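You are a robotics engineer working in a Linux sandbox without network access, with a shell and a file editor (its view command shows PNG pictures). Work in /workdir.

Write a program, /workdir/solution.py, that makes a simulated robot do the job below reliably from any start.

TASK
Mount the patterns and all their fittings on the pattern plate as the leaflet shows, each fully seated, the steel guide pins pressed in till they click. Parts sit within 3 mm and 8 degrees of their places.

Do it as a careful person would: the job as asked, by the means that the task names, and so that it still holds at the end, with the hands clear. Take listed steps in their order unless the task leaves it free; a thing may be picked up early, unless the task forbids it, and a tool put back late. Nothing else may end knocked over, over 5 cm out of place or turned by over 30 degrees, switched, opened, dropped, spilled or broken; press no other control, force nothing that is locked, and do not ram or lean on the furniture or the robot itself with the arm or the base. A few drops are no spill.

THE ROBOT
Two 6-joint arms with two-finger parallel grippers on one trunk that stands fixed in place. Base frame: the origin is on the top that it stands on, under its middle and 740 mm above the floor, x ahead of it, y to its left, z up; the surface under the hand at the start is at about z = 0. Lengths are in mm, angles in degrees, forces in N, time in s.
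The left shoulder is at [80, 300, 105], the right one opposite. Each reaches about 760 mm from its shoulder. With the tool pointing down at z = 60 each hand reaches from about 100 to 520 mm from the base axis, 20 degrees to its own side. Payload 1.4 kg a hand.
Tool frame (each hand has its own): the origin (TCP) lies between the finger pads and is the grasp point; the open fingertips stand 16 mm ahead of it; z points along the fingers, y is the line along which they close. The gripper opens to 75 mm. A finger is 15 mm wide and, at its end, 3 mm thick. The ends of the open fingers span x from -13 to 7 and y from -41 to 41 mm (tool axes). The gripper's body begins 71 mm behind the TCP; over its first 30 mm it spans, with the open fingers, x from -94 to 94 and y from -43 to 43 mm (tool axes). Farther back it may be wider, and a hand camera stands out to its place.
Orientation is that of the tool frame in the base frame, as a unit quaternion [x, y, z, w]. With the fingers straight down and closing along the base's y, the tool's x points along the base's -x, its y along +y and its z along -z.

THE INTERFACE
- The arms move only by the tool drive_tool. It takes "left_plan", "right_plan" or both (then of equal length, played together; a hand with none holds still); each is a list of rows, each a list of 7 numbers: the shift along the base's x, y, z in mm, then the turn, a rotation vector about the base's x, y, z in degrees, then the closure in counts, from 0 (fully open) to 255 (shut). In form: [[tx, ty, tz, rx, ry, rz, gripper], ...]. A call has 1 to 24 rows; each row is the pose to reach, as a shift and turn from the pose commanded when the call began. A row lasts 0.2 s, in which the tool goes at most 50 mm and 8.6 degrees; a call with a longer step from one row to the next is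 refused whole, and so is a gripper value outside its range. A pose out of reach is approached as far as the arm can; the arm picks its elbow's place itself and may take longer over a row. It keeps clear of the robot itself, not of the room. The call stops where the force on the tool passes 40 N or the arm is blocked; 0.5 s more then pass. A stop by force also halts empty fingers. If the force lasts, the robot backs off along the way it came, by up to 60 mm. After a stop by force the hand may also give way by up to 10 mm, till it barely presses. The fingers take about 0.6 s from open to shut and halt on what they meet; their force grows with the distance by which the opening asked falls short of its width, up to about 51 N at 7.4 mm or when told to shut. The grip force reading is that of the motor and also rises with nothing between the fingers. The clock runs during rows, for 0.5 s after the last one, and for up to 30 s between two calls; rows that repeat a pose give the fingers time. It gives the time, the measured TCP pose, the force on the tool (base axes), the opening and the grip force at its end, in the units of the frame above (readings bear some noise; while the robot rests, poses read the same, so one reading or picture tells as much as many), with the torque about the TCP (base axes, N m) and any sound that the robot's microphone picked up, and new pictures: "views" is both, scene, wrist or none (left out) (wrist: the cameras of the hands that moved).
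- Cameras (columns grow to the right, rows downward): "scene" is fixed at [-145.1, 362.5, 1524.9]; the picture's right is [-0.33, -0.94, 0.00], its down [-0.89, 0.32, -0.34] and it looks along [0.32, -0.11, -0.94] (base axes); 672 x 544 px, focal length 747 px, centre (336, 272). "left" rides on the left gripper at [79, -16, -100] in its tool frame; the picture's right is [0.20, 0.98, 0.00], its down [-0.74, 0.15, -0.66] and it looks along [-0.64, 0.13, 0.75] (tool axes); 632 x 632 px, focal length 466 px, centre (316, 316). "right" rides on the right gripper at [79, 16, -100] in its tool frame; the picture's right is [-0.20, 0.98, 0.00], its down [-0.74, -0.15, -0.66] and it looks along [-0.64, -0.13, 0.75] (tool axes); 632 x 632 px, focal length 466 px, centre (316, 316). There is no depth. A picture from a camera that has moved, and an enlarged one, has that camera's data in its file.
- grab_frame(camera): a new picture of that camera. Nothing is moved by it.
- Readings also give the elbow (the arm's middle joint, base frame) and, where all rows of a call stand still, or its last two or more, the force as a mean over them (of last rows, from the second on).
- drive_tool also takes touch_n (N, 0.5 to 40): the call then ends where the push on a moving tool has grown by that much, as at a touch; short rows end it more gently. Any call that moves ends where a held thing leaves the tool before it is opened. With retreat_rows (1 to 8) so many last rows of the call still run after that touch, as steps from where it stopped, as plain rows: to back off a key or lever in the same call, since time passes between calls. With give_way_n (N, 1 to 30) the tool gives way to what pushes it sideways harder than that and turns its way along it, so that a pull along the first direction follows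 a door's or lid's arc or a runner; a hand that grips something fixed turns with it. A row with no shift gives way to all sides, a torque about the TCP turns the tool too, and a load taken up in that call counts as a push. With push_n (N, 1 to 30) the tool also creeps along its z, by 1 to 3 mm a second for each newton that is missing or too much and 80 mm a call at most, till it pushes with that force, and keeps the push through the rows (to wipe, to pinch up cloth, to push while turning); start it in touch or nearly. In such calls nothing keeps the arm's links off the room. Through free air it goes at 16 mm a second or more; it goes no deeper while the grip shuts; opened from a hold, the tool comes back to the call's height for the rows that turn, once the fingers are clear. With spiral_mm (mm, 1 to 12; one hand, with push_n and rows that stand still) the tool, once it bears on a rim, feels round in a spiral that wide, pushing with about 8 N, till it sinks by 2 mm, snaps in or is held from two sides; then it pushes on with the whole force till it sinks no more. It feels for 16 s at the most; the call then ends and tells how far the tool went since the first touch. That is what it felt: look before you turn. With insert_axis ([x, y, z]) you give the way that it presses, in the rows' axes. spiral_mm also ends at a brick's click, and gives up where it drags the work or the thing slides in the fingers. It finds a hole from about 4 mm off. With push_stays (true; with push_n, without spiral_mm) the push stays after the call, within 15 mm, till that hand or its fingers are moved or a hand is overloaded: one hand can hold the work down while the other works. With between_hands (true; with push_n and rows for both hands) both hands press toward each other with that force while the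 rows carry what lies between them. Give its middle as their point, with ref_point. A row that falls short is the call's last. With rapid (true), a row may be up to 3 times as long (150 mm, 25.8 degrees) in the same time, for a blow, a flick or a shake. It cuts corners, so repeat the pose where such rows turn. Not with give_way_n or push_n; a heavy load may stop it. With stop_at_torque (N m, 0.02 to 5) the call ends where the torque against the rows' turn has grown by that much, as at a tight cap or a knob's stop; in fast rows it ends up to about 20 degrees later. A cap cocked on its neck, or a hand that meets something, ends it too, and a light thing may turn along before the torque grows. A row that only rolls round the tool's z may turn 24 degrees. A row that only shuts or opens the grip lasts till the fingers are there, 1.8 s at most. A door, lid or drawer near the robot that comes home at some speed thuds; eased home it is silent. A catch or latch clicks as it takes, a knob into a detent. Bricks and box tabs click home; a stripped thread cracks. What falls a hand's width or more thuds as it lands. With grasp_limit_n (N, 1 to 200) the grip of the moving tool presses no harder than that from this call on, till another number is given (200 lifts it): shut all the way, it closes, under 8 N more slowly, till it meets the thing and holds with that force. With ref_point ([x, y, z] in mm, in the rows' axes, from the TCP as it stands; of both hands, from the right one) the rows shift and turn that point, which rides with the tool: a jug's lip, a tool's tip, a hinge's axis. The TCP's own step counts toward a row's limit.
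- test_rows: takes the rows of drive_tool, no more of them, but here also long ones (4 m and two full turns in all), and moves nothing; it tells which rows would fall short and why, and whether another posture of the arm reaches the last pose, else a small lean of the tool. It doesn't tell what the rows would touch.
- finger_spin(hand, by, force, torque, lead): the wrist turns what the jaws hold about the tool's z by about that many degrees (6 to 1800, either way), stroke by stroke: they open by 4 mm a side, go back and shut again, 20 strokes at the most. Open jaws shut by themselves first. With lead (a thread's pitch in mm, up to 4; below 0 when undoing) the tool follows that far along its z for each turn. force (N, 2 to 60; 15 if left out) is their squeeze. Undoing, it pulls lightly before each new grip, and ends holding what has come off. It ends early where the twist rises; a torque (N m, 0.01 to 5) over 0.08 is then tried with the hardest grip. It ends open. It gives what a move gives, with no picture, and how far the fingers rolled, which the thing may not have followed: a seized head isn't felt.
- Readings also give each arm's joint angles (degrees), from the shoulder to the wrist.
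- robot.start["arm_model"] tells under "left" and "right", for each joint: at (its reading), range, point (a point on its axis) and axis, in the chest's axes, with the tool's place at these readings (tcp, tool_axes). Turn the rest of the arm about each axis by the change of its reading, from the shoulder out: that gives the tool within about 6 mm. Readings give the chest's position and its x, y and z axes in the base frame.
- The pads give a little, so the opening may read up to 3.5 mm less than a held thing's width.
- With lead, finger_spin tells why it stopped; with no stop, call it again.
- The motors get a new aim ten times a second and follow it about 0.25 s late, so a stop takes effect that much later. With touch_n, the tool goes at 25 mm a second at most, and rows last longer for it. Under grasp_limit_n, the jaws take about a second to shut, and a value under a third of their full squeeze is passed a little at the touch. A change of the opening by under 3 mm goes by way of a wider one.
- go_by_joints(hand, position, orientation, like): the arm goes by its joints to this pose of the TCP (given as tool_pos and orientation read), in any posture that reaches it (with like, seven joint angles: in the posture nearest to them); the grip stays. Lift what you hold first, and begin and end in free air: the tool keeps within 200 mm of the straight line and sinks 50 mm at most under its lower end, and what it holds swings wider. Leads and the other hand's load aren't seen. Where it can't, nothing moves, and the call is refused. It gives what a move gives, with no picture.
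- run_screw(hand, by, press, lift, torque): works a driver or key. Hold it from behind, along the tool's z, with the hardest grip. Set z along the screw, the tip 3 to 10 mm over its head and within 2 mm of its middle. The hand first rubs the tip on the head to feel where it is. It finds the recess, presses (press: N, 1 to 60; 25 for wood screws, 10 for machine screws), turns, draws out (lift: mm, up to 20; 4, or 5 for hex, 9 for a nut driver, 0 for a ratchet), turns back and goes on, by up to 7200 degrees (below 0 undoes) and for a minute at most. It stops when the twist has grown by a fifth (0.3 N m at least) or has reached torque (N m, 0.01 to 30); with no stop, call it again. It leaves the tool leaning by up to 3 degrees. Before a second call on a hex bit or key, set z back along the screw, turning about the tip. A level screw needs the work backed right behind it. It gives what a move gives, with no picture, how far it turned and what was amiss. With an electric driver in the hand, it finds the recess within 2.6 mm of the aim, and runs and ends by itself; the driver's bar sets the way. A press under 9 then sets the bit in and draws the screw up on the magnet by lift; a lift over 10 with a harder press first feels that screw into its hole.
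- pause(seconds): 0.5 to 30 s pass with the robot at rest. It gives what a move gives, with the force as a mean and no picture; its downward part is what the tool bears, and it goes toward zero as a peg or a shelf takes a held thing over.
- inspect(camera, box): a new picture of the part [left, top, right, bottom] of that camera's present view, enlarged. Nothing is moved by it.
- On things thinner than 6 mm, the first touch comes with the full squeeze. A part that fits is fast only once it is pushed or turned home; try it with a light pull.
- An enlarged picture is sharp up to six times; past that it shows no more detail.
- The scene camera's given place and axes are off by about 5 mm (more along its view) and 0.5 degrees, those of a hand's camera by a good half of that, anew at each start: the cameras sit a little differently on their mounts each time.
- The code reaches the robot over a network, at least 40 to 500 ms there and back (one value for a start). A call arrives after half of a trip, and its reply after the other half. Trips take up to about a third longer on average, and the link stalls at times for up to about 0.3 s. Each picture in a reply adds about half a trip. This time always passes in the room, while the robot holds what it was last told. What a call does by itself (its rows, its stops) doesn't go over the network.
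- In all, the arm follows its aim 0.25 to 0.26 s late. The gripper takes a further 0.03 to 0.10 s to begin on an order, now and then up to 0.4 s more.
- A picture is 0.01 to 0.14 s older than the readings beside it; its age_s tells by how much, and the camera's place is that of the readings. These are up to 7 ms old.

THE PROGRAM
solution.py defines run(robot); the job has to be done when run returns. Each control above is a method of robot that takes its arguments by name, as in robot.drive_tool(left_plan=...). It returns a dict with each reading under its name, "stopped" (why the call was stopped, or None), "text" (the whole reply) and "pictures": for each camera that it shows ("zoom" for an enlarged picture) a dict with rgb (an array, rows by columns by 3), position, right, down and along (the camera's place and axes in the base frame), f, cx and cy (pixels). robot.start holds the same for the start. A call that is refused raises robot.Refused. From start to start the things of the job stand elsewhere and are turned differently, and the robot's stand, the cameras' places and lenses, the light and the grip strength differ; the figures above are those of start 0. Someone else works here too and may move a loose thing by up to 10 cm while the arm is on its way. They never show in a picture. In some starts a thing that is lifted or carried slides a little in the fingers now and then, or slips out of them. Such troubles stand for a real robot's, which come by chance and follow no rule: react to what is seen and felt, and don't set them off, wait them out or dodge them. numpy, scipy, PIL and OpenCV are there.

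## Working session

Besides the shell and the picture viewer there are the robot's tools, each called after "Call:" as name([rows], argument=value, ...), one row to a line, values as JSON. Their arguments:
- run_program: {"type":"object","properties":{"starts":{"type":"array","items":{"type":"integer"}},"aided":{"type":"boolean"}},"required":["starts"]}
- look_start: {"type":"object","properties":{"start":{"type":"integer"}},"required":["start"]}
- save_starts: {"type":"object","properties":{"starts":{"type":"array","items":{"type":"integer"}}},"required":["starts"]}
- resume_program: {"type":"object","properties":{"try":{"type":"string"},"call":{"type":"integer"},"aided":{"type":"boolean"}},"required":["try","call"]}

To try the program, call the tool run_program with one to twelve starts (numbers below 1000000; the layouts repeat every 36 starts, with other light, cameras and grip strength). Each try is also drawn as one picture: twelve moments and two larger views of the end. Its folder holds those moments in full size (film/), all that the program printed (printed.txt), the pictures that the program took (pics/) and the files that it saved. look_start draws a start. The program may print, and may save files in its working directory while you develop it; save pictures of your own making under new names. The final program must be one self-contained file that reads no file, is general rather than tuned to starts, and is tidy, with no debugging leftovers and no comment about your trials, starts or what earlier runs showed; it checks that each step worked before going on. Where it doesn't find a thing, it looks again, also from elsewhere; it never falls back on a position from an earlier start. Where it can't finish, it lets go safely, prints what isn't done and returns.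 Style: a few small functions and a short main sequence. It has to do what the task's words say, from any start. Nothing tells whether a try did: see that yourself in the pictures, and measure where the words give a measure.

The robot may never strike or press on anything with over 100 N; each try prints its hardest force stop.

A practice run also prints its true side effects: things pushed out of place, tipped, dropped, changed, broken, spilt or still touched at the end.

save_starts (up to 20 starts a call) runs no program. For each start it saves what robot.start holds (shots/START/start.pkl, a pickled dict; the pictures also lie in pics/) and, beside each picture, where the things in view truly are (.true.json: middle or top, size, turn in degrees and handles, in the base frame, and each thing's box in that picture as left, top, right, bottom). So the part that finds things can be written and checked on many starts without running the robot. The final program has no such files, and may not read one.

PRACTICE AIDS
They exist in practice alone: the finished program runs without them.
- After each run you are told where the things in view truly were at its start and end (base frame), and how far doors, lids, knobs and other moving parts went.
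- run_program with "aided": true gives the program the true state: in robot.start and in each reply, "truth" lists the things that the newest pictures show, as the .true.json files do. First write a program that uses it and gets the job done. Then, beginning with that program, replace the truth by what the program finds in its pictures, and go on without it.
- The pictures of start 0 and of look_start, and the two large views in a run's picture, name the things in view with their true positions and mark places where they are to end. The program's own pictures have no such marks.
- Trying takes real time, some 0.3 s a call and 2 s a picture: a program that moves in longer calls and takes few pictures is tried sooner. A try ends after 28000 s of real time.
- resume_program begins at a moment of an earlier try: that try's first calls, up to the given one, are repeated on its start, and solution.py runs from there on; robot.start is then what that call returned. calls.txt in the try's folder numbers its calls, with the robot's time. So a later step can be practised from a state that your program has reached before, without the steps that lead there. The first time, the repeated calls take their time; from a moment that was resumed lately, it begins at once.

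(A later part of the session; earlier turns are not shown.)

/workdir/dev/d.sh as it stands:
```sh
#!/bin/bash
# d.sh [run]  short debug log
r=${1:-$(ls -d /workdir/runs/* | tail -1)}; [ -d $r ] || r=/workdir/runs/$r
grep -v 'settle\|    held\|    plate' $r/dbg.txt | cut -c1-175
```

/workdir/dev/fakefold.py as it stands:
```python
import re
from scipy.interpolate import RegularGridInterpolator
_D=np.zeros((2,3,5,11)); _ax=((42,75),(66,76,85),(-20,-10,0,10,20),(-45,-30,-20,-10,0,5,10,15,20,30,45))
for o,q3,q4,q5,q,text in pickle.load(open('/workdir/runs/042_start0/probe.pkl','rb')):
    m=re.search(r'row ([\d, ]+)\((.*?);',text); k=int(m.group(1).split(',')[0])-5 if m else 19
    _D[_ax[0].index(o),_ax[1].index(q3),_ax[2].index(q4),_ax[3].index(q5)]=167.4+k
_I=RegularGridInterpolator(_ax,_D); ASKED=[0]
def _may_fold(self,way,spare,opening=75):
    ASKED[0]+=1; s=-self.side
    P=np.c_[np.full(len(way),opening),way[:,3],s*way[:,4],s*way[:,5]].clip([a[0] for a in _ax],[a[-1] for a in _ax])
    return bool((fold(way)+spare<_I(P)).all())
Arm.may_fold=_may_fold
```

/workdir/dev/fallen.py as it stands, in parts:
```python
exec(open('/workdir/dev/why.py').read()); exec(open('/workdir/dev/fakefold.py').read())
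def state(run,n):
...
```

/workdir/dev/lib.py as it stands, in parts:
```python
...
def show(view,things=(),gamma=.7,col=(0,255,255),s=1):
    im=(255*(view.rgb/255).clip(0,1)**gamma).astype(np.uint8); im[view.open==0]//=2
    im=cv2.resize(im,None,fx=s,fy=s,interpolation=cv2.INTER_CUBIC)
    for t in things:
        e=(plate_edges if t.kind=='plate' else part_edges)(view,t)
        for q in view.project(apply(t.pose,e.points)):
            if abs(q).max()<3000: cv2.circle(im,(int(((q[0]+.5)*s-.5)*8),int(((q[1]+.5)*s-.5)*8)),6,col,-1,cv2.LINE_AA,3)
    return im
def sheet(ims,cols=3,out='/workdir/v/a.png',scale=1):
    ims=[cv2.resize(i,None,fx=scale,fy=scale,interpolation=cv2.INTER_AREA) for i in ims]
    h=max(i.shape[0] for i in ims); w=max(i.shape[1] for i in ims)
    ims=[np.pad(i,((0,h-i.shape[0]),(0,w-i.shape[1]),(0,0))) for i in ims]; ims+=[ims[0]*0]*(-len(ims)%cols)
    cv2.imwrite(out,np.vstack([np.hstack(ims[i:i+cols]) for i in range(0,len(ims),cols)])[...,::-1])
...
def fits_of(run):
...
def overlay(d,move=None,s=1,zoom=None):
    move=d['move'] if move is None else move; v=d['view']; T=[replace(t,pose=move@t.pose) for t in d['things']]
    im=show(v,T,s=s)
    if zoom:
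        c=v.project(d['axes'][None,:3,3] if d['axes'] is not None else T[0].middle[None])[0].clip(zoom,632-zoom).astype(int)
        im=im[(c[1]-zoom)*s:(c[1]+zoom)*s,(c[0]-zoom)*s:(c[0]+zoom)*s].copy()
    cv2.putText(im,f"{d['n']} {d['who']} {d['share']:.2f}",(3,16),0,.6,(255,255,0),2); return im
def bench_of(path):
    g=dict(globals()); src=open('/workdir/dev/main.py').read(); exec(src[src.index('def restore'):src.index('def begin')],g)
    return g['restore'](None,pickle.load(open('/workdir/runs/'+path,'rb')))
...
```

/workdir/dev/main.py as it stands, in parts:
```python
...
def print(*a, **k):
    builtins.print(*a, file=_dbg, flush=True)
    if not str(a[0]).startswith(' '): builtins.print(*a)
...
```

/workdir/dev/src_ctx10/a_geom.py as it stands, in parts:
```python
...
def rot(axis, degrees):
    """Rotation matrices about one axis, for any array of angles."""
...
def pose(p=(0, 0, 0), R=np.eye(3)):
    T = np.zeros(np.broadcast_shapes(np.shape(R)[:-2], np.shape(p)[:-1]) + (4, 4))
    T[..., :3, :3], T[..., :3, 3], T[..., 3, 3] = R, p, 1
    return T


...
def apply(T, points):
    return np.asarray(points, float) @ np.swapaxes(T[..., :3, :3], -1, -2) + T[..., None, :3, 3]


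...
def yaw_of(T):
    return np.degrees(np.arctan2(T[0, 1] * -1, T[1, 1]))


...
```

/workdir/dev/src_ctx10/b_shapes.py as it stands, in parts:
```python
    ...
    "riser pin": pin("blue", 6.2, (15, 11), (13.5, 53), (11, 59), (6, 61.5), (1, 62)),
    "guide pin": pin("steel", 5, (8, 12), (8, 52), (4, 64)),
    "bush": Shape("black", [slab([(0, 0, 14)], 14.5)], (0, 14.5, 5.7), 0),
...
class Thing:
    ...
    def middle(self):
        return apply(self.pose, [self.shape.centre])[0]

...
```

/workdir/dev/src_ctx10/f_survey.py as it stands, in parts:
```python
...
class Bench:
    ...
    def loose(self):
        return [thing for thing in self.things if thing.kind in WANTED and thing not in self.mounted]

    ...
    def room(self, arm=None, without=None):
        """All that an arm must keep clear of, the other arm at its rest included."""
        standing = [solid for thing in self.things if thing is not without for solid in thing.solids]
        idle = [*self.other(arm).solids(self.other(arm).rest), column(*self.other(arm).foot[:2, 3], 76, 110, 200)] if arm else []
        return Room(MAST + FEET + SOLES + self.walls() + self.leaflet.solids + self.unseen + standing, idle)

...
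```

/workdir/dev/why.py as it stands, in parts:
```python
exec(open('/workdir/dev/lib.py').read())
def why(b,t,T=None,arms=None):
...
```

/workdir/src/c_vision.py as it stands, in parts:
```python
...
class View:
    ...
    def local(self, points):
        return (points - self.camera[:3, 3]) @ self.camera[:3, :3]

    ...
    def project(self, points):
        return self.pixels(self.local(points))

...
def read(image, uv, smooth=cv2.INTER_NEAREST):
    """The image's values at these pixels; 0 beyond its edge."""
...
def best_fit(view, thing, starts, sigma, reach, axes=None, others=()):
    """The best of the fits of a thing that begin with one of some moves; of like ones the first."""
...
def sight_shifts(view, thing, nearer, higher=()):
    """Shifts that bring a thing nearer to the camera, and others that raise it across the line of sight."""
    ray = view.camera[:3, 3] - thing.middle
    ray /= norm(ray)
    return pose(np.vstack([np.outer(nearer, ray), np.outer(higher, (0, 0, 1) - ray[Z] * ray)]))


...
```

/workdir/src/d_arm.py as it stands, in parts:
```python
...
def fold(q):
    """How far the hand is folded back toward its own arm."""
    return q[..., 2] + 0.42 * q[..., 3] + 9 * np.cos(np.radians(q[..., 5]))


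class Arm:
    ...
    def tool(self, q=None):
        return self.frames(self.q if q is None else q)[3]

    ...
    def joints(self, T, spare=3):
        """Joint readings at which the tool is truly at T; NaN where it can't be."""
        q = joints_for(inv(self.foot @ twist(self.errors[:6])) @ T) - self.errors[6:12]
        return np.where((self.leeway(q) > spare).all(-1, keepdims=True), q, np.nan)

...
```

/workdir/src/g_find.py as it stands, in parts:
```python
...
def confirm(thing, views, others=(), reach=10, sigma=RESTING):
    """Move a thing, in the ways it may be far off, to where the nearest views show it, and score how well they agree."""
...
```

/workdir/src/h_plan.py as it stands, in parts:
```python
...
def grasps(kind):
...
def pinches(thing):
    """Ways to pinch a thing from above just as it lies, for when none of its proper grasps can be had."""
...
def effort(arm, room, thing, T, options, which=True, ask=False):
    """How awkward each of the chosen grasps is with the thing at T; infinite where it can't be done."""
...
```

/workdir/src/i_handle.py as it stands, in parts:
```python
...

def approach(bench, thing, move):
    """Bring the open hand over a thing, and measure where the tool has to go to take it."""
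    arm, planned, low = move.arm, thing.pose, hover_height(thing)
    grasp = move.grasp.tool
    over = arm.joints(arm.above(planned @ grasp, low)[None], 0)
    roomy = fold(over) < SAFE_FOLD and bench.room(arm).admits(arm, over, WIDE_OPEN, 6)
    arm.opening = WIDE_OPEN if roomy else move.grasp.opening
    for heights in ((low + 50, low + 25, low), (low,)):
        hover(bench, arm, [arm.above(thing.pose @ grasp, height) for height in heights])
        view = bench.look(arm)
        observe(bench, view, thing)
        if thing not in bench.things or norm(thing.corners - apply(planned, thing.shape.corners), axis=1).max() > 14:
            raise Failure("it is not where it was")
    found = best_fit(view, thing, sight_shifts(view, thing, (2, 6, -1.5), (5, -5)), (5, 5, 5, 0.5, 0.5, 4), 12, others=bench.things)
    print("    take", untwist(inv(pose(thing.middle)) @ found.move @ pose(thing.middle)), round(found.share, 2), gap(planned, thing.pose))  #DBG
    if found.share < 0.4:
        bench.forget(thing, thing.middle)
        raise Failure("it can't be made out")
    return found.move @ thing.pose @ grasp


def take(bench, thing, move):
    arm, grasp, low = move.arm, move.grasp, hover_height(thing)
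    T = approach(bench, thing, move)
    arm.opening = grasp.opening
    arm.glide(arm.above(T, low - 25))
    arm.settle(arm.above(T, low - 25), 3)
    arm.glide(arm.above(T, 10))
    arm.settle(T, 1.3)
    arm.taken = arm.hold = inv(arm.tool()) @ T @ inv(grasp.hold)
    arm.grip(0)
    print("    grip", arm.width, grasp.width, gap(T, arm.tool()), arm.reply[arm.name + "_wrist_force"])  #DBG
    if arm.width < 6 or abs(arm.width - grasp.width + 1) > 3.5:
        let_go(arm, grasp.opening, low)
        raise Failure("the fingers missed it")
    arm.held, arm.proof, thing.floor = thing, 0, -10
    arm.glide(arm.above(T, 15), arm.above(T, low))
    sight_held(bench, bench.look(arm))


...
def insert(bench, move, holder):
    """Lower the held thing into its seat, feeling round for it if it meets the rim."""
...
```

View /workdir/runs/044_start31/film.png

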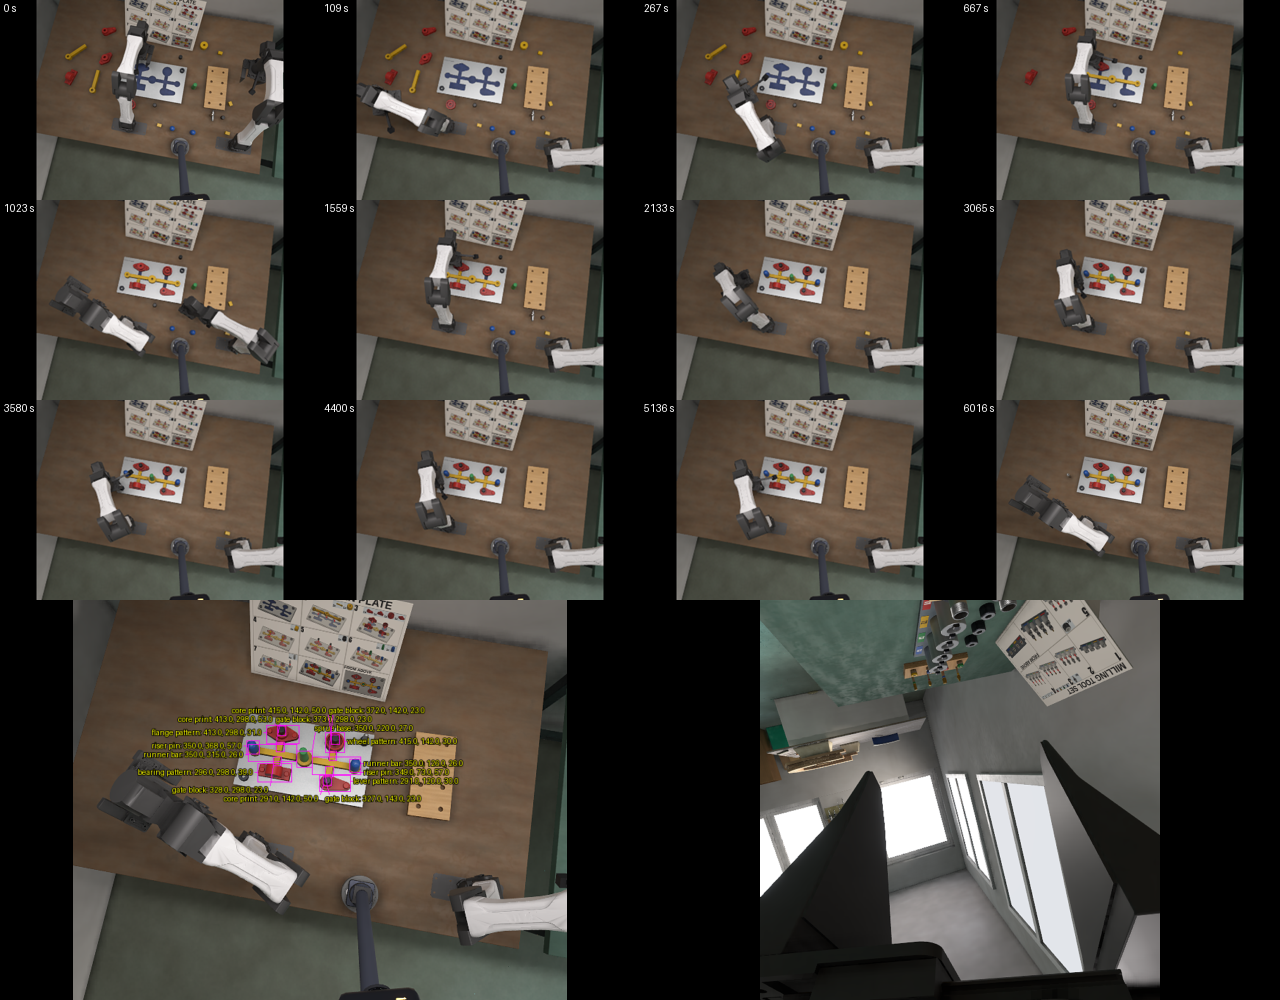

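```bash
cd /workdir && cat > /tmp/a.py <<'E'
import sys; sys.path.insert(0,'/workdir/dev')
exec(open('/workdir/dev/lib.py').read())
ims=[]; seen=set()
for d in fits_of('044_start31'):
    if d['n']>1400: break
    if d['n']>1133 and d['things'][0].kind=='guide pin' and d['n'] not in seen and len(ims)<12 and d['who'] in('approach','sight_held'):
        seen.add(d['n']); v=d['view']; t=replace(d['things'][0],pose=d['move']@d['things'][0].pose)
        c=v.project(t.middle[None])[0].astype(int); r=int(55*466/v.local(t.middle)[Z])
        a=[cv2.resize(np.pad(show(v,T,s=2),((2*r,2*r),(2*r,2*r),(0,0)))[2*c[1]:2*c[1]+4*r,2*c[0]:2*c[0]+4*r],(330,330)) for T in ([],[t])]
        cv2.putText(a[0],f"{d['n']} {d['who']} {d['share']:.2f}",(3,16),0,.6,(255,255,0),2); ims.append(np.hstack(a))
sheet(ims[:8],2)
E
python3 /tmp/a.py; sed -n 75,204p src/b_shapes.py
```

```text
    @cached_property
    def stances(self):
        """Its poses at rest on a level, with its centre over the origin: upright, and for a pin lying."""
        turns = [np.eye(3)]
        if self.peg:
            (shoulder, low), (tip, high) = self.solids[0][[0, len(RING)]][:, [X, Z]]
            turns.append(rot(Y, 90 + np.degrees(np.arctan2(shoulder - tip, high - low))))
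        return [pose(np.append(-(R @ self.centre)[:2], -(self.corners @ R[Z]).min()), R) for R in turns]


SHAPES = {
    "sprue base": Shape("yellow", [slab([(0, 0, 23)], 25)], (0, 25, 7), 0),
    "runner bar": Shape("yellow", [slab(box(-8.5, 0, 124, 18, 1.2), 20), slab([(53.5, 0, 17)], 23)], (53.5, 23, 7)),
    "gate block": Shape("yellow", [slab(box(0, 0, 17.8, 25.8, 1.2), 17.9, 0, 1.4)], None, 180),
    "flange pattern": Shape("red", [slab([(0, 0, 26), (37, 0, 11), (-37, 0, 11)], 17.7), slab([(0, 0, 19)], 34, 18),
                                    slab([(37, 0, 7.3)], 21, 18), slab([(-37, 0, 7.3)], 21, 18)], (0, 34, 7), 180),
    "wheel pattern": Shape("red", [slab([(0, 0, 28)], 25, 0, 2), slab([(0, 0, 13)], 31, 24)], (0, 31, 7), 0),
    "bearing pattern": Shape("red", [slab(box(0, 0, 92, 36, 1.2), 16), arch(24.3, 28.8, 16, 50),
                                     slab([(36.6, 0, 7)], 20, 16), slab([(-36.6, 0, 7)], 20, 16)], None, 180),
    "lever pattern": Shape("red", [slab([(-22.5, 0, 22), (32.5, 0, 12)], 18), slab([(-22.5, 0, 17)], 31, 18),
                                   slab([(32.5, 0, 8.2)], 24.5, 18)], (-22.5, 31, 7)),
    "core print": pin("black", 6.2, (11.5, 11), (10.5, 30), (9.5, 31)),
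    "sprue pin": pin("green", 6.2, (13.5, 11), (10.5, 80), (9.5, 81)),
    "riser pin": pin("blue", 6.2, (15, 11), (13.5, 53), (11, 59), (6, 61.5), (1, 62)),
    "guide pin": pin("steel", 5, (8, 12), (8, 52), (4, 64)),
    "bush": Shape("black", [slab([(0, 0, 14)], 14.5)], (0, 14.5, 5.7), 0),
    "plate": Shape("white", [slab(box(0, 0, 380, 220), PLATE_TOP, 0, 0)]),
    "rack": Shape("wood", [slab(box(0, 0, 253, 122), RACK_TOP, 0, 0)], None, 180),
    "leaflet": Shape("white", [np.array([(147 * s, y, 263 * s) for s in (k / 20, (k + 1) / 20) for y in (-210, 210)])
                               for k in range(20)] + [slab(box(95, 0, 190, 420), 3, 0, 0)]),
}
BUSHES = [(163, 83), (-163, -83)]

# Where the parts of leaflet steps 2 to 4 lie on the plate: x, y and turn.
RECESSES = [
    ("runner bar", 94.2, 0, 0), ("runner bar", -94.2, 0, 180), ("sprue base", 0, 0, 0),
    ("flange pattern", -78, 62.3, 0), ("wheel pattern", 78, 64.3, 0),
    ("bearing pattern", -78, -54.4, 0), ("lever pattern", 100.5, -58.4, 0),
    *[("gate block", x, y, 0) for x in (-78, 78) for y in (-22.7, 22.7)],
]
WANTED = Counter(kind for kind, *_ in RECESSES) + Counter({"core print": 3, "sprue pin": 1, "riser pin": 2, "guide pin": 2})


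def along(polygon, step):
    """Evenly spaced places on a closed polygon: for each, its side and how far along it lies."""
    lengths = norm(np.roll(polygon, -1, 0) - polygon, axis=1) + 1e-9
    ends = np.cumsum(lengths)
    places = np.arange(step / 2, ends[-1], step)
    side = np.searchsorted(ends, places)
    return side, 1 - (ends[side] - places) / lengths[side]


def between(polygon, side, share):
    return polygon[side] + (np.roll(polygon, -1, 0) - polygon)[side] * share[:, None]


def normals(polygon):
    """Outward normals of the sides of a counter-clockwise polygon."""
    d = (np.roll(polygon, -1, 0) - polygon)[:, :2]
    return np.c_[d[:, Y], -d[:, X]] / (norm(d, axis=1, keepdims=True) + 1e-9)


def outside(polygon, points):
    """About how far the points lie outside a convex polygon; negative inside."""
    n = normals(polygon)
    return (points[:, :2] @ n.T - (n * polygon[:, :2]).sum(1)).max(1)


def recess_edge():
    """Points round the blue recess in the plate's top, and their outward directions."""
    feet = [apply(flat(x, y, 0, turn), solid[solid[:, Z] == 0])
            for kind, x, y, turn in RECESSES for solid in SHAPES[kind].solids]
    outlines = [border([(x, y, PLAY) for x, y, _ in foot]) for foot in feet if len(foot)]
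    points, outward = [], []
    for outline in outlines:
        side, share = along(outline, 3)
        p = between(outline, side, share)
        free = np.all([outside(other, p) > 2 for other in outlines if other is not outline], 0)
        points.append(p[free] + (0, 0, PLATE_TOP))
        outward.append(normals(outline)[side][free])
    return np.vstack(points), np.pad(np.vstack(outward), ((0, 0), (0, 1)))


def rectangle_edge(x, y, length, width, z, step):
    """Points round a level rectangle, and their outward directions."""
    outline = border(box(x, y, length, width))
    side, share = along(outline, step)
    return between(outline, side, share) + (0, 0, z), np.pad(normals(outline)[side], ((0, 0), (0, 1)))


RECESS_EDGE, RECESS_OUTWARD = recess_edge()
PLATE_RIM, PLATE_OUTWARD = rectangle_edge(0, 0, 380, 220, PLATE_TOP, 3)
LETTERING = slab(box(-155, 90, 60, 6), PLATE_TOP + 1, PLATE_TOP)


@dataclass(eq=False)
class Thing:
    kind: str
    pose: np.ndarray
    floor: float = -10  # what lies below this height is sunk into something
    score: float = 0

    @property
    def shape(self):
        return SHAPES[self.kind]

    @property
    def solids(self):
        return [apply(self.pose, solid) for solid in self.shape.solids]

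    @property
    def middle(self):
        return apply(self.pose, [self.shape.centre])[0]

    @property
    def corners(self):
        return apply(self.pose, self.shape.corners)


def block(xs, ys, z):
    return [(x, y, z) for x in xs for y in ys]


def gripper_solids(opening):
    """The fingers and the body of a gripper in its tool frame, as pairs of rectangles."""
    cuts = [(16, -9, 3), (-12, -32, 8), (-59, -90, 25)]
    fingers = [[block((back, 5), (side * opening / 2, side * (opening / 2 + thick)), z) for z, back, thick in pair]
               for side in (-1, 1) for pair in (cuts[:2], cuts[1:])]
    half = max(45, opening / 2 + 32)
    return np.array(fingers + [[block((-100, 6), (-half, half), z) for z in (-59, -95)]], float)
```

View /workdir/v/a.png

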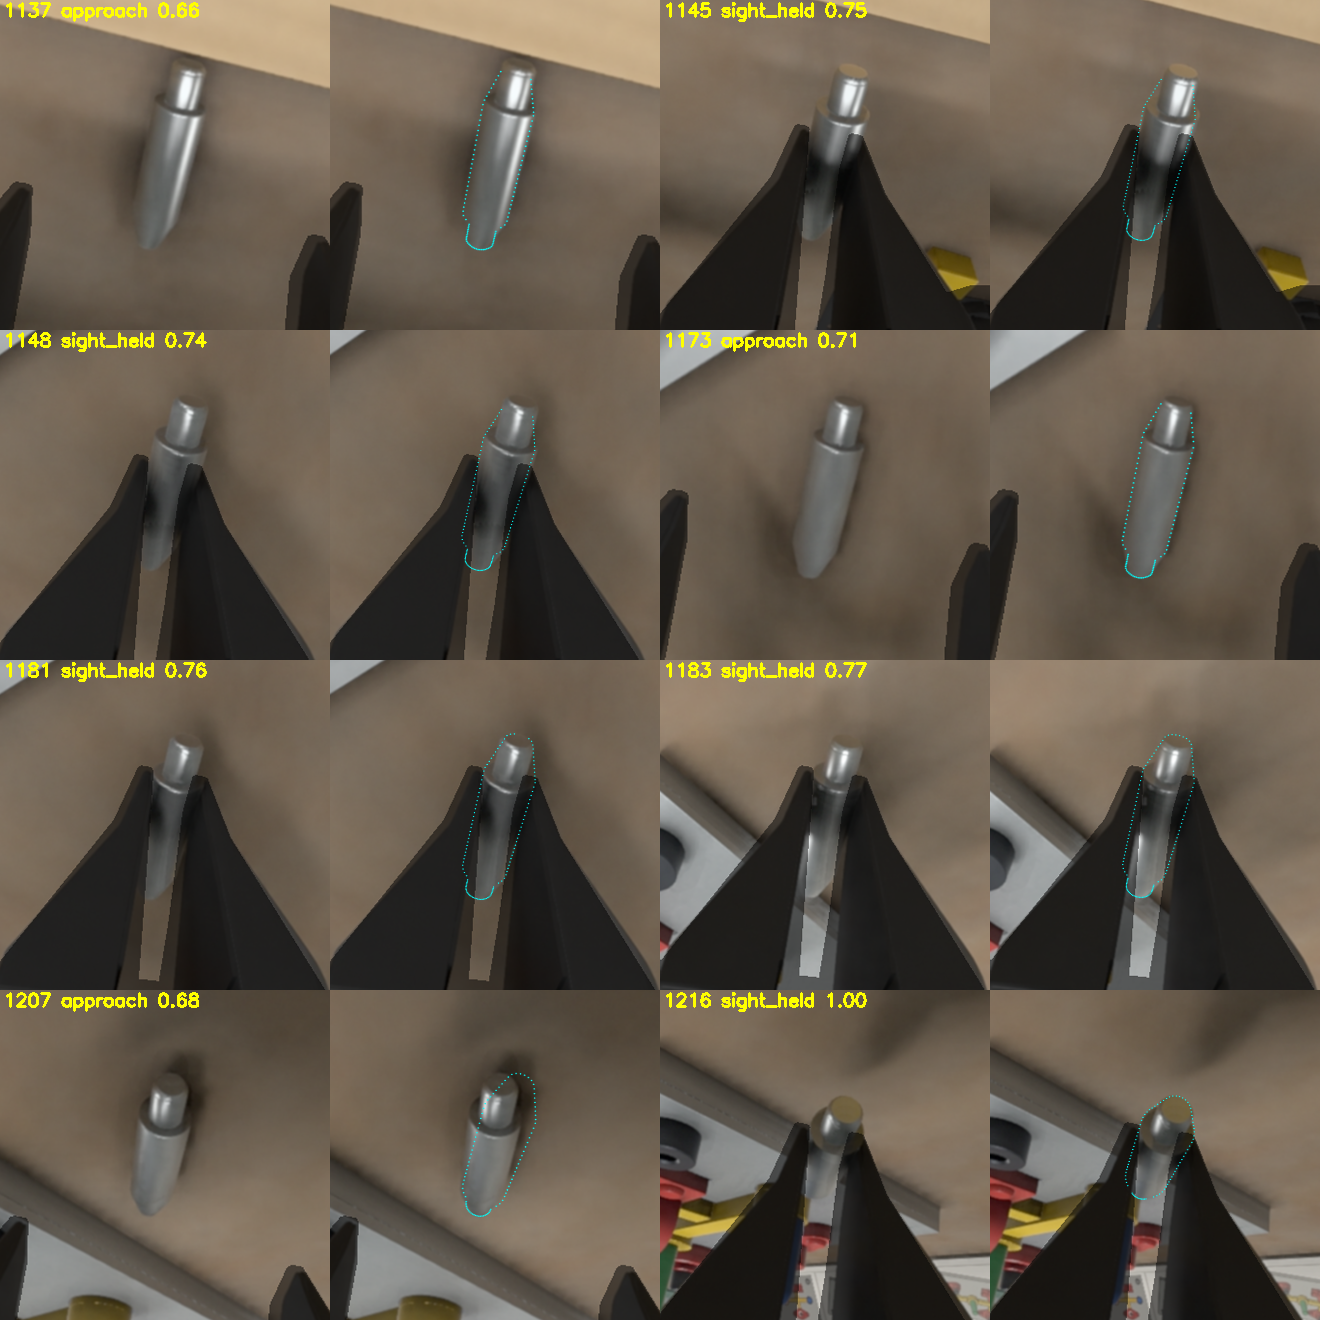

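```bash
cd /workdir && grep -l "guide pin \[.* up -\?0.[0-4]" runs/0[34]*/dbg.txt | tr '\n' ' '; cat > /tmp/a.py <<'E'
import sys; sys.path.insert(0,'/workdir/dev')
exec(open('/workdir/dev/lib.py').read())
for run in sys.argv[1:]:
  seen=set()
  for d in fits_of(run):
    t=d['things'][0]
    if t.kind=='guide pin' and d['n'] not in seen and d['who'] in('approach',):
        seen.add(d['n']); v=d['view']; others=d['others']; out=[]
        for flip in (np.eye(4),pose((0,0,64),rot(X,180))):
            u=replace(t,pose=t.pose@flip)
            tries=[confirm(replace(u,pose=s@u.pose),[v],others,r) for s,r in zip(sight_shifts(v,u,(0,0),(5,-5)),(16,7,12,12))]
            f=best_fit(v,u,sight_shifts(v,u,(2,6,-1.5),(5,-5)),(5,5,5,.5,.5,4),12,others=others)
            out.append((np.round([x.score for x in tries],2).tolist(),round(f.share,2),f.count))
        print(run,d['n'],'up',t.pose[Z,Z].round(1),*out)
E
python3 /tmp/a.py 044_start31 044_start30 044_start33 044_start34
```

```text
runs/037_start22/dbg.txt runs/038_start6/dbg.txt runs/043_start29/dbg.txt runs/044_start31/dbg.txt 044_start31 1087 up 1.0 ([0.0, 0.0, 0.0, 0.0], 0.62, 10) ([0.0, 0.0, 0.0, 0.0], 0.56, 19)
044_start31 1137 up 0.0 ([0.0, 0.0, 0.0, 0.0], 0.0, 0) ([0.0, 0.0, 0.0, 0.0], 0.0, 0)
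044_start31 1173 up 0.0 ([0.0, 0.0, 0.0, 0.0], 0.0, 0) ([0.0, 0.0, 0.0, 0.0], 0.0, 0)
044_start31 1207 up 0.0 ([0.0, 0.0, 0.0, 0.0], 0.8, 24) ([0.0, 0.0, 0.0, 0.0], 0.83, 43)
044_start31 1391 up 0.0 ([0.0, 0.0, 0.0, 0.0], 0.81, 21) ([0.0, 0.0, 0.0, 0.0], 0.81, 35)
044_start31 1532 up 1.0 ([0.0, 0.0, 0.0, 0.0], 0.0, 0) ([0.0, 0.0, 0.0, 0.0], 0.57, 17)
044_start31 1654 up 1.0 ([0.0, 0.0, 0.0, 0.0], 0.0, 0) ([0.0, 0.0, 0.0, 0.0], 0.0, 0)
044_start31 1789 up 1.0 ([0.0, 0.0, 0.0, 0.0], 0.0, 0) ([0.0, 0.0, 0.0, 0.0], 0.0, 0)
044_start31 2227 up 1.0 ([0.0, 0.0, 0.0, 0.0], 0.0, 0) ([0.0, 0.0, 0.0, 0.0], 0.0, 0)
044_start31 2370 up 1.0 ([0.0, 0.0, 0.0, 0.0], 0.83, 10) ([0.0, 0.0, 0.0, 0.0], 0.46, 13)
044_start31 2504 up 1.0 ([0.0, 0.0, 0.0, 0.0], 0.0, 0) ([0.0, 0.0, 0.0, 0.0], 0.0, 0)
044_start31 2657 up 1.0 ([0.0, 0.0, 0.0, 0.0], 0.39, 13) ([0.0, 0.0, 0.0, 0.0], 0.0, 0)
044_start31 2790 up 1.0 ([0.0, 0.0, 0.0, 0.0], 0.56, 20) ([0.0, 0.0, 0.0, 0.0], 0.0, 0)
044_start30 975 up 1.0 ([0.0, 0.0, 0.0, 0.0], 0.0, 0) ([0.0, 0.0, 0.0, 0.0], 0.59, 20)
044_start30 1011 up 1.0 ([0.0, 0.0, 0.0, 0.0], 0.71, 17) ([0.0, 0.0, 0.0, 0.0], 0.62, 20)
044_start33 856 up 1.0 ([0.0, 0.0, 0.0, 0.0], 0.0, 0) ([0.0, 0.0, 0.0, 0.0], 0.96, 22)
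044_start33 913 up 1.0 ([0.0, 0.0, 0.0, 0.0], 0.0, 0) ([0.0, 0.0, 0.0, 0.0], 0.0, 0)
044_start34 815 up 1.0 ([0.0, 0.0, 0.0, 0.0], 0.0, 0) ([0.0, 0.0, 0.0, 0.0], 0.0, 0)
044_start34 839 up 1.0 ([0.0, 0.0, 0.0, 0.0], 0.0, 0) ([0.0, 0.0, 0.0, 0.0], 0.0, 0)
044_start34 886 up 1.0 ([0.0, 0.0, 0.0, 0.0], 0.0, 0) ([0.0, 0.0, 0.0, 0.0], 0.0, 0)
044_start34 924 up 1.0 ([0.0, 0.0, 0.0, 0.0], 0.86, 12) ([0.0, 0.0, 0.0, 0.0], 0.32, 7)
```

```bash
cd /workdir && sed -i "s/others=d\['others'\]; out/others=[o for o in d['others'] if o is not t]; out/" /tmp/a.py && python3 /tmp/a.py 044_start31 044_start30 044_start33 044_start34 043_start29 038_start6 037_start22
```

```text
044_start31 1087 up 1.0 ([0.77, 0.78, 0.77, 0.79], 0.96, 75) ([0.74, 0.75, 0.74, 0.73], 0.94, 87)
044_start31 1137 up 0.0 ([0.52, 0.54, 0.45, 0.51], 0.66, 69) ([0.45, 0.39, 0.42, 0.0], 0.63, 76)
044_start31 1173 up 0.0 ([0.6, 0.57, 0.6, 0.58], 0.71, 70) ([0.63, 0.69, 0.54, 0.69], 0.86, 103)
044_start31 1207 up 0.0 ([0.57, 0.56, 0.4, 0.46], 0.68, 62) ([0.45, 0.48, 0.43, 0.52], 0.65, 68)
044_start31 1391 up 0.0 ([0.75, 0.76, 0.46, 0.66], 0.94, 76) ([0.78, 0.76, 0.46, 0.51], 0.97, 95)
044_start31 1532 up 1.0 ([0.53, 0.6, 0.5, 0.52], 0.68, 54) ([0.58, 0.57, 0.61, 0.55], 0.71, 65)
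044_start31 1654 up 1.0 ([0.55, 0.55, 0.56, 0.53], 0.7, 55) ([0.65, 0.66, 0.66, 0.52], 0.83, 76)
044_start31 1789 up 1.0 ([0.61, 0.59, 0.62, 0.58], 0.8, 63) ([0.69, 0.69, 0.68, 0.57], 0.84, 78)
044_start31 2227 up 1.0 ([0.73, 0.73, 0.74, 0.7], 0.94, 74) ([0.7, 0.7, 0.69, 0.7], 0.88, 82)
044_start31 2370 up 1.0 ([0.59, 0.6, 0.57, 0.59], 0.78, 62) ([0.68, 0.68, 0.64, 0.66], 0.79, 73)
044_start31 2504 up 1.0 ([0.69, 0.7, 0.67, 0.68], 0.83, 65) ([0.64, 0.68, 0.63, 0.65], 0.88, 80)
044_start31 2657 up 1.0 ([0.54, 0.6, 0.56, 0.55], 0.73, 58) ([0.59, 0.6, 0.59, 0.57], 0.72, 58)
044_start31 2790 up 1.0 ([0.72, 0.73, 0.73, 0.72], 0.89, 76) ([0.73, 0.75, 0.73, 0.74], 0.92, 90)
044_start30 975 up 1.0 ([0.71, 0.66, 0.71, 0.68], 0.9, 73) ([0.71, 0.71, 0.71, 0.71], 0.89, 84)
044_start30 1011 up 1.0 ([0.72, 0.72, 0.5, 0.64], 0.91, 110) ([0.59, 0.58, 0.54, 0.49], 0.75, 100)
044_start33 856 up 1.0 ([0.79, 0.8, 0.34, 0.55], 0.98, 95) ([0.69, 0.7, 0.69, 0.5], 0.85, 90)
044_start33 913 up 1.0 ([0.76, 0.77, 0.76, 0.76], 0.95, 79) ([0.73, 0.73, 0.74, 0.73], 0.93, 90)
044_start34 815 up 1.0 ([0.76, 0.74, 0.42, 0.77], 0.93, 90) ([0.67, 0.66, 0.66, 0.49], 0.84, 88)
044_start34 839 up 1.0 ([0.71, 0.71, 0.72, 0.73], 0.9, 77) ([0.7, 0.71, 0.7, 0.72], 0.89, 71)
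044_start34 886 up 1.0 ([0.73, 0.74, 0.75, 0.74], 0.92, 73) ([0.72, 0.72, 0.71, 0.64], 0.9, 84)
044_start34 924 up 1.0 ([0.71, 0.72, 0.72, 0.71], 0.89, 72) ([0.69, 0.71, 0.7, 0.71], 0.86, 81)
043_start29 1019 up 1.0 ([0.71, 0.71, 0.65, 0.71], 0.84, 67) ([0.69, 0.71, 0.68, 0.71], 0.86, 81)
043_start29 1054 up 0.0 ([0.0, 0.0, 0.73, 0.0], 0.89, 70) ([0.61, 0.66, 0.59, 0.5], 0.81, 67)
043_start29 1081 up 0.0 ([0.52, 0.52, 0.54, 0.56], 0.71, 89) ([0.55, 0.53, 0.52, 0.49], 0.66, 85)
038_start6 259 up 0.0 ([0.0, 0.0, 0.79, 0.0], 1.0, 81) ([0.71, 0.71, 0.72, 0.46], 0.9, 84)
038_start6 284 up 0.0 ([0.63, 0.64, 0.57, 0.63], 0.78, 106) ([0.6, 0.61, 0.57, 0.58], 0.76, 87)
038_start6 310 up 0.0 ([0.6, 0.58, 0.55, 0.59], 0.71, 93) ([0.65, 0.48, 0.58, 0.49], 0.64, 71)
038_start6 337 up 0.0 ([0.56, 0.57, 0.58, 0.51], 0.78, 104) ([0.64, 0.62, 0.62, 0.65], 0.81, 97)
038_start6 362 up 0.0 ([0.71, 0.72, 0.63, 0.71], 0.89, 117) ([0.64, 0.65, 0.7, 0.67], 0.84, 98)
038_start6 387 up 0.0 ([0.65, 0.63, 0.54, 0.63], 0.78, 105) ([0.62, 0.61, 0.62, 0.51], 0.8, 94)
038_start6 412 up 0.0 ([0.56, 0.56, 0.47, 0.57], 0.69, 93) ([0.51, 0.49, 0.52, 0.53], 0.66, 77)
038_start6 437 up 0.0 ([0.68, 0.68, 0.67, 0.69], 0.87, 116) ([0.57, 0.54, 0.58, 0.55], 0.73, 82)
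038_start6 462 up 0.0 ([0.59, 0.58, 0.59, 0.6], 0.78, 104) ([0.62, 0.63, 0.6, 0.6], 0.77, 86)
038_start6 487 up 0.0 ([0.61, 0.63, 0.55, 0.65], 0.78, 105) ([0.63, 0.63, 0.65, 0.67], 0.77, 88)
038_start6 512 up 0.0 ([0.62, 0.63, 0.56, 0.61], 0.78, 105) ([0.64, 0.65, 0.62, 0.61], 0.79, 93)
038_start6 538 up 0.0 ([0.79, 0.78, 0.78, 0.66], 1.0, 96) ([0.72, 0.74, 0.5, 0.65], 0.91, 96)
```

```bash
cd /workdir; grep -c "press 26" runs/04[0-4]*/dbg.txt runs/03[7-9]*/dbg.txt | grep -v ':0'; cat > /tmp/a.py <<'E'
import sys; sys.path.insert(0,'/workdir/dev')
exec(open('/workdir/dev/lib.py').read())
FLIP=pose((0,0,64),rot(X,180))
def shoulder(view,T):
    eye=(inv(T)@view.camera)[:3,3]
    way=rot(Z,np.degrees(np.arctan2(eye[Y],eye[X]))+np.arange(-60,61,8))[:,:,X]
    pts=way[:,None]*7.9+np.outer(np.arange(7,17.1,.5),(0,0,1))
    uv=view.project(apply(T,pts.reshape(-1,3))).reshape(len(way),-1,2)
    g=np.log(read(view.rgb,uv,cv2.INTER_LINEAR).mean(-1)+20); ok=read(view.open,uv)
    d=abs(g[:,3:]-g[:,:-3])*ok[:,3:]*ok[:,:-3]
    return np.median(d,0).max(), d.mean(0).max(), ok.mean()
for run in sys.argv[1:]:
  seen=set()
  for d in fits_of(run):
    t=d['things'][0]
    if t.kind=='guide pin' and d['n'] not in seen and d['who'] in('approach',):
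        seen.add(d['n']); v=d['view']; T=d['move']@t.pose
        eye=(inv(T)@v.camera)[:3,3]-(0,0,32)
        a,b=shoulder(v,T),shoulder(v,T@FLIP)
        print(run,d['n'],'up',t.pose[Z,Z].round(1),'ang',np.degrees(np.arcsin(eye[Z]/norm(eye))).round(),np.round(a,2),np.round(b,2),'FLIP' if b[1]>a[1] else '')
E
python3 /tmp/a.py 044_start31 044_start30 044_start33 043_start29 038_start6 037_start22
```

```text
runs/044_start31/dbg.txt:31
044_start31 1087 up 1.0 ang 65.0 [0.13 0.13 1.  ] [0.01 0.01 1.  ] 
044_start31 1137 up 0.0 ang 27.0 [0.03 0.04 1.  ] [0.68 0.65 1.  ] FLIP
044_start31 1173 up 0.0 ang 30.0 [0.04 0.06 1.  ] [0.5  0.55 1.  ] FLIP
044_start31 1207 up 0.0 ang 52.0 [0.05 0.06 1.  ] [0.15 0.21 1.  ] FLIP
044_start31 1391 up 0.0 ang 64.0 [0.04 0.04 1.  ] [0.44 0.48 1.  ] FLIP
044_start31 1532 up 1.0 ang 64.0 [0.05 0.06 1.  ] [0.35 0.33 1.  ] FLIP
044_start31 1654 up 1.0 ang 64.0 [0.07 0.09 1.  ] [0.38 0.36 1.  ] FLIP
044_start31 1789 up 1.0 ang 64.0 [0.09 0.09 1.  ] [0.36 0.34 1.  ] FLIP
044_start31 2227 up 1.0 ang 64.0 [0.03 0.03 1.  ] [0.17 0.21 1.  ] FLIP
044_start31 2370 up 1.0 ang 64.0 [0.07 0.09 1.  ] [0.37 0.36 1.  ] FLIP
044_start31 2504 up 1.0 ang 64.0 [0.05 0.06 1.  ] [0.39 0.38 1.  ] FLIP
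044_start31 2657 up 1.0 ang 74.0 [0.03 0.03 1.  ] [0.3  0.29 1.  ] FLIP
044_start31 2790 up 1.0 ang 56.0 [0.1  0.11 1.  ] [0.28 0.29 1.  ] FLIP
044_start30 975 up 1.0 ang 63.0 [0.1  0.09 1.  ] [0.01 0.01 1.  ] 
044_start30 1011 up 1.0 ang 27.0 [0.22 0.19 1.  ] [0.02 0.04 1.  ] 
044_start33 856 up 1.0 ang 47.0 [0.18 0.16 1.  ] [0.02 0.02 1.  ] 
044_start33 913 up 1.0 ang 61.0 [0.09 0.13 1.  ] [0.01 0.01 1.  ] 
043_start29 1019 up 1.0 ang 62.0 [0.15 0.16 1.  ] [0.01 0.01 1.  ] 
043_start29 1054 up 0.0 ang -52.0 [0.36 0.44 1.  ] [0.11 0.12 1.  ] 
043_start29 1081 up 0.0 ang 4.0 [0.2  0.21 1.  ] [0.07 0.07 1.  ] 
038_start6 259 up 0.0 ang -41.0 [0.63 0.54 1.  ] [0.03 0.05 1.  ] 
038_start6 284 up 0.0 ang -25.0 [0.72 0.69 1.  ] [0.03 0.05 1.  ] 
038_start6 310 up 0.0 ang -26.0 [0.18 0.38 1.  ] [0.05 0.07 1.  ] 
038_start6 337 up 0.0 ang -26.0 [0.64 0.63 1.  ] [0.04 0.06 1.  ] 
038_start6 362 up 0.0 ang -25.0 [0.52 0.59 1.  ] [0.04 0.05 1.  ] 
038_start6 387 up 0.0 ang -25.0 [0.69 0.68 1.  ] [0.03 0.04 1.  ] 
038_start6 412 up 0.0 ang -26.0 [0.63 0.7  1.  ] [0.04 0.07 1.  ] 
038_start6 437 up 0.0 ang -26.0 [0.51 0.61 1.  ] [0.03 0.08 1.  ] 
038_start6 462 up 0.0 ang -26.0 [0.6  0.53 1.  ] [0.05 0.07 1.  ] 
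038_start6 487 up 0.0 ang -26.0 [0.66 0.67 1.  ] [0.03 0.05 1.  ] 
038_start6 512 up 0.0 ang -26.0 [0.73 0.68 1.  ] [0.03 0.05 1.  ] 
038_start6 538 up 0.0 ang 51.0 [0.07 0.07 1.  ] [0.03 0.03 1.  ] 
```

```bash
cd /workdir && ls runs/044_start31/ | grep snap | tr '\n' ' '; dev/d.sh 044_start31 | grep -v 'examine\|  rub\|  slide\|  low \|press\|peck\|holder' | sed -n '/FAILURE 662/,/A gate block could/p;/FAILURE 1987/,/FAILURE 2344/p' | cut -c1-150; cat > /tmp/a.py <<'E'
import sys; sys.path.insert(0,'/workdir/dev')
exec(open('/workdir/dev/lib.py').read()); exec(open('/workdir/dev/fakefold.py').read())
n=max(k for k in (int(f.split('_')[-1][:-4]) for f in glob.glob('/workdir/runs/044_start31/snap_*.pkl')) if k<662)
b=bench_of(f'044_start31/snap_{n}.pkl'); a=b.arms[1]
for t in b.loose(): print(t.kind,t.middle.round())
t=[t for t in b.loose() if t.kind=='gate block'][0]; print(yaw_of(t.pose), a.errors.round(1))
def report():
    for name,G in (('proper',grasps(t.kind)),('pinch',pinches(t))):
        for arm in b.arms:
            ASKED[0]=0; c=effort(arm,b.room(arm,t),t,t.pose,G,ask=True)+G.drawback; k=c.argmin()
            print(name,arm.name,c.min().round(1),np.isfinite(c).sum(),ASKED,arm.joints(t.pose@G.tool[k],-90).round(),fold(arm.joints(t.pose@G.tool[k],-90)).round(1),G.askew[k],G.opening[k])
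report()
b.things=[x for x in b.things if not (x.kind=='core print' and x.middle[1]<-200)]; print('without core print'); report()
E
python3 /tmp/a.py
```

```text
snap_1035.pkl snap_1071.pkl snap_1121.pkl snap_142.pkl snap_183.pkl snap_1941.pkl snap_1960.pkl snap_2212.pkl snap_244.pkl snap_282.pkl snap_2931.pkl snap_316.pkl snap_382.pkl snap_415.pkl snap_452.pkl snap_499.pkl snap_569.pkl snap_639.pkl snap_806.pkl snap_882.pkl snap_922.pkl snap_968.pkl snap_998.pkl FAILURE 662 gate block no hand can take it
    spots []
    new gate block [ 111.  -250.6    9. ] 0.84 1.0
FAILURE 698 gate block no hand can take it
    spots []
    new gate block [ 110.7 -251.5    9. ] 0.89 1.0
FAILURE 732 gate block no hand can take it
    spots []
    new gate block [ 111.3 -251.3    9. ] 0.88 1.0
FAILURE 769 gate block no hand can take it
    spots []
    new gate block [ 111.2 -251.3    9. ] 0.89 1.0
FAILURE 806 gate block no hand can take it
A gate block could not be mounted: no hand can take it.
FAILURE 1987 gate block no hand can take it
    spots []
    new gate block [ 110.6 -251.     9. ] 0.9 1.0
FAILURE 2063 gate block no hand can take it
    spots []
    new gate block [ 111.2 -252.5    9. ] 0.8 1.0
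FAILURE 2123 gate block no hand can take it
    spots []
    new gate block [ 111.6 -251.1    9. ] 0.77 1.0
  gate block [ 112. -251.    9.] up 1.0 right c20.4 w26.0 tilt -20 pad [-3.  0. 12.] final False [194. -70.] call 2146 q [ 13. -11. 146.  63.  -7.  15
    take [-0.  -0.  -1.3 -0.2  0.   0. ] 0.95 [-1.6 -0.6  0.   0.   0.   0.1]
    grip 24.9 26.0 [-0.9  0.3 -0.3 -0.   0.  -0.1] [0.4, -0.3, -0.7]
      down 0 [ 0.  -1.3  0.8 -0.2  0.1 -0.1] [-0.5, -0.2, -0.4]
      down -4 [ 0.5 -0.  -0.8  0.2 -0.4  0. ] [-0.4, -0.2, 2.5]
  gate block [194. -70.   9.] up 1.0 left c2.8 w18.0 tilt 10 pad [ 0.  2. 17.] final True [359. 148.] call 2178 q [-71.  28.  88.  55.  11.  61.]
    take [ 0.1  0.3  1.8 -0.  -0.1 -0.3] 0.84 [-0.2 -0.5  0.  -0.  -0.   1.4]
    grip 16.9 18.0 [-0.4  0.2 -0.2  0.2  0.  -0.1] [-1.2, 0.0, 0.0]
   check 2212 gate block [-0.6  0.6  0.5  0.   0.1 -0.5] 0.5 37 0
  guide pin [289. 469.  32.] up 1.0 left c0.0 w16.0 tilt 0 pad [ 0.  0. 33.] final True [251. 388.] call 2223 q [ 38.  14. 107.  56.   0. -19.]
    take [ 0.1 -0.   0.8  0.2 -0.1 -0.3] 0.94 [ 2.4  1.1  0.   0.   0.  -3.1]
    grip 15.0 16.0 [-0.4 -1.  -0.9  0.   0.   0.1] [-0.7, -0.6, 0.2]
FAILURE 2344 guide pin it does not go into its seat
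riser pin [ 79. -55.  31.]
riser pin [79. 60. 31.]
core print [504.  87.  16.]
core print [192. 182.  16.]
sprue pin [340. -20.  41.]
core print [ 195. -214.   16.]
gate block [ 113. -251.    9.]
guide pin [ 194. -139.   32.]
guide pin [ 197. -157.    8.]
173.69741040967443 [-0.9 -1.6 -1.9 -0.4 -0.6  0.5  0.   0.1  0.   1.6 -0.4  3.8  1.8 -0.2  6.5  0.   0.1  0. ]
proper left inf 0 [0] [nan nan nan nan nan nan] nan False 32.0
proper right inf 0 [12] [-75.  65. 142.  62. -21.  -3.] 176.8 False 32.0
pinch left inf 0 [0] [nan nan nan nan nan nan] nan False 36.0
pinch right 15.6 2 [4] [  5.   1. 143.  64. -10.  14.] 178.1 False 36.0
without core print
proper left inf 0 [0] [nan nan nan nan nan nan] nan False 32.0
proper right 9.5 4 [5] [ 11.   1. 141.  66.  -9.  11.] 177.5 False 40.0
pinch left inf 0 [0] [nan nan nan nan nan nan] nan False 36.0
pinch right 15.6 3 [7] [  5.   1. 143.  64. -10.  14.] 178.1 False 36.0
```

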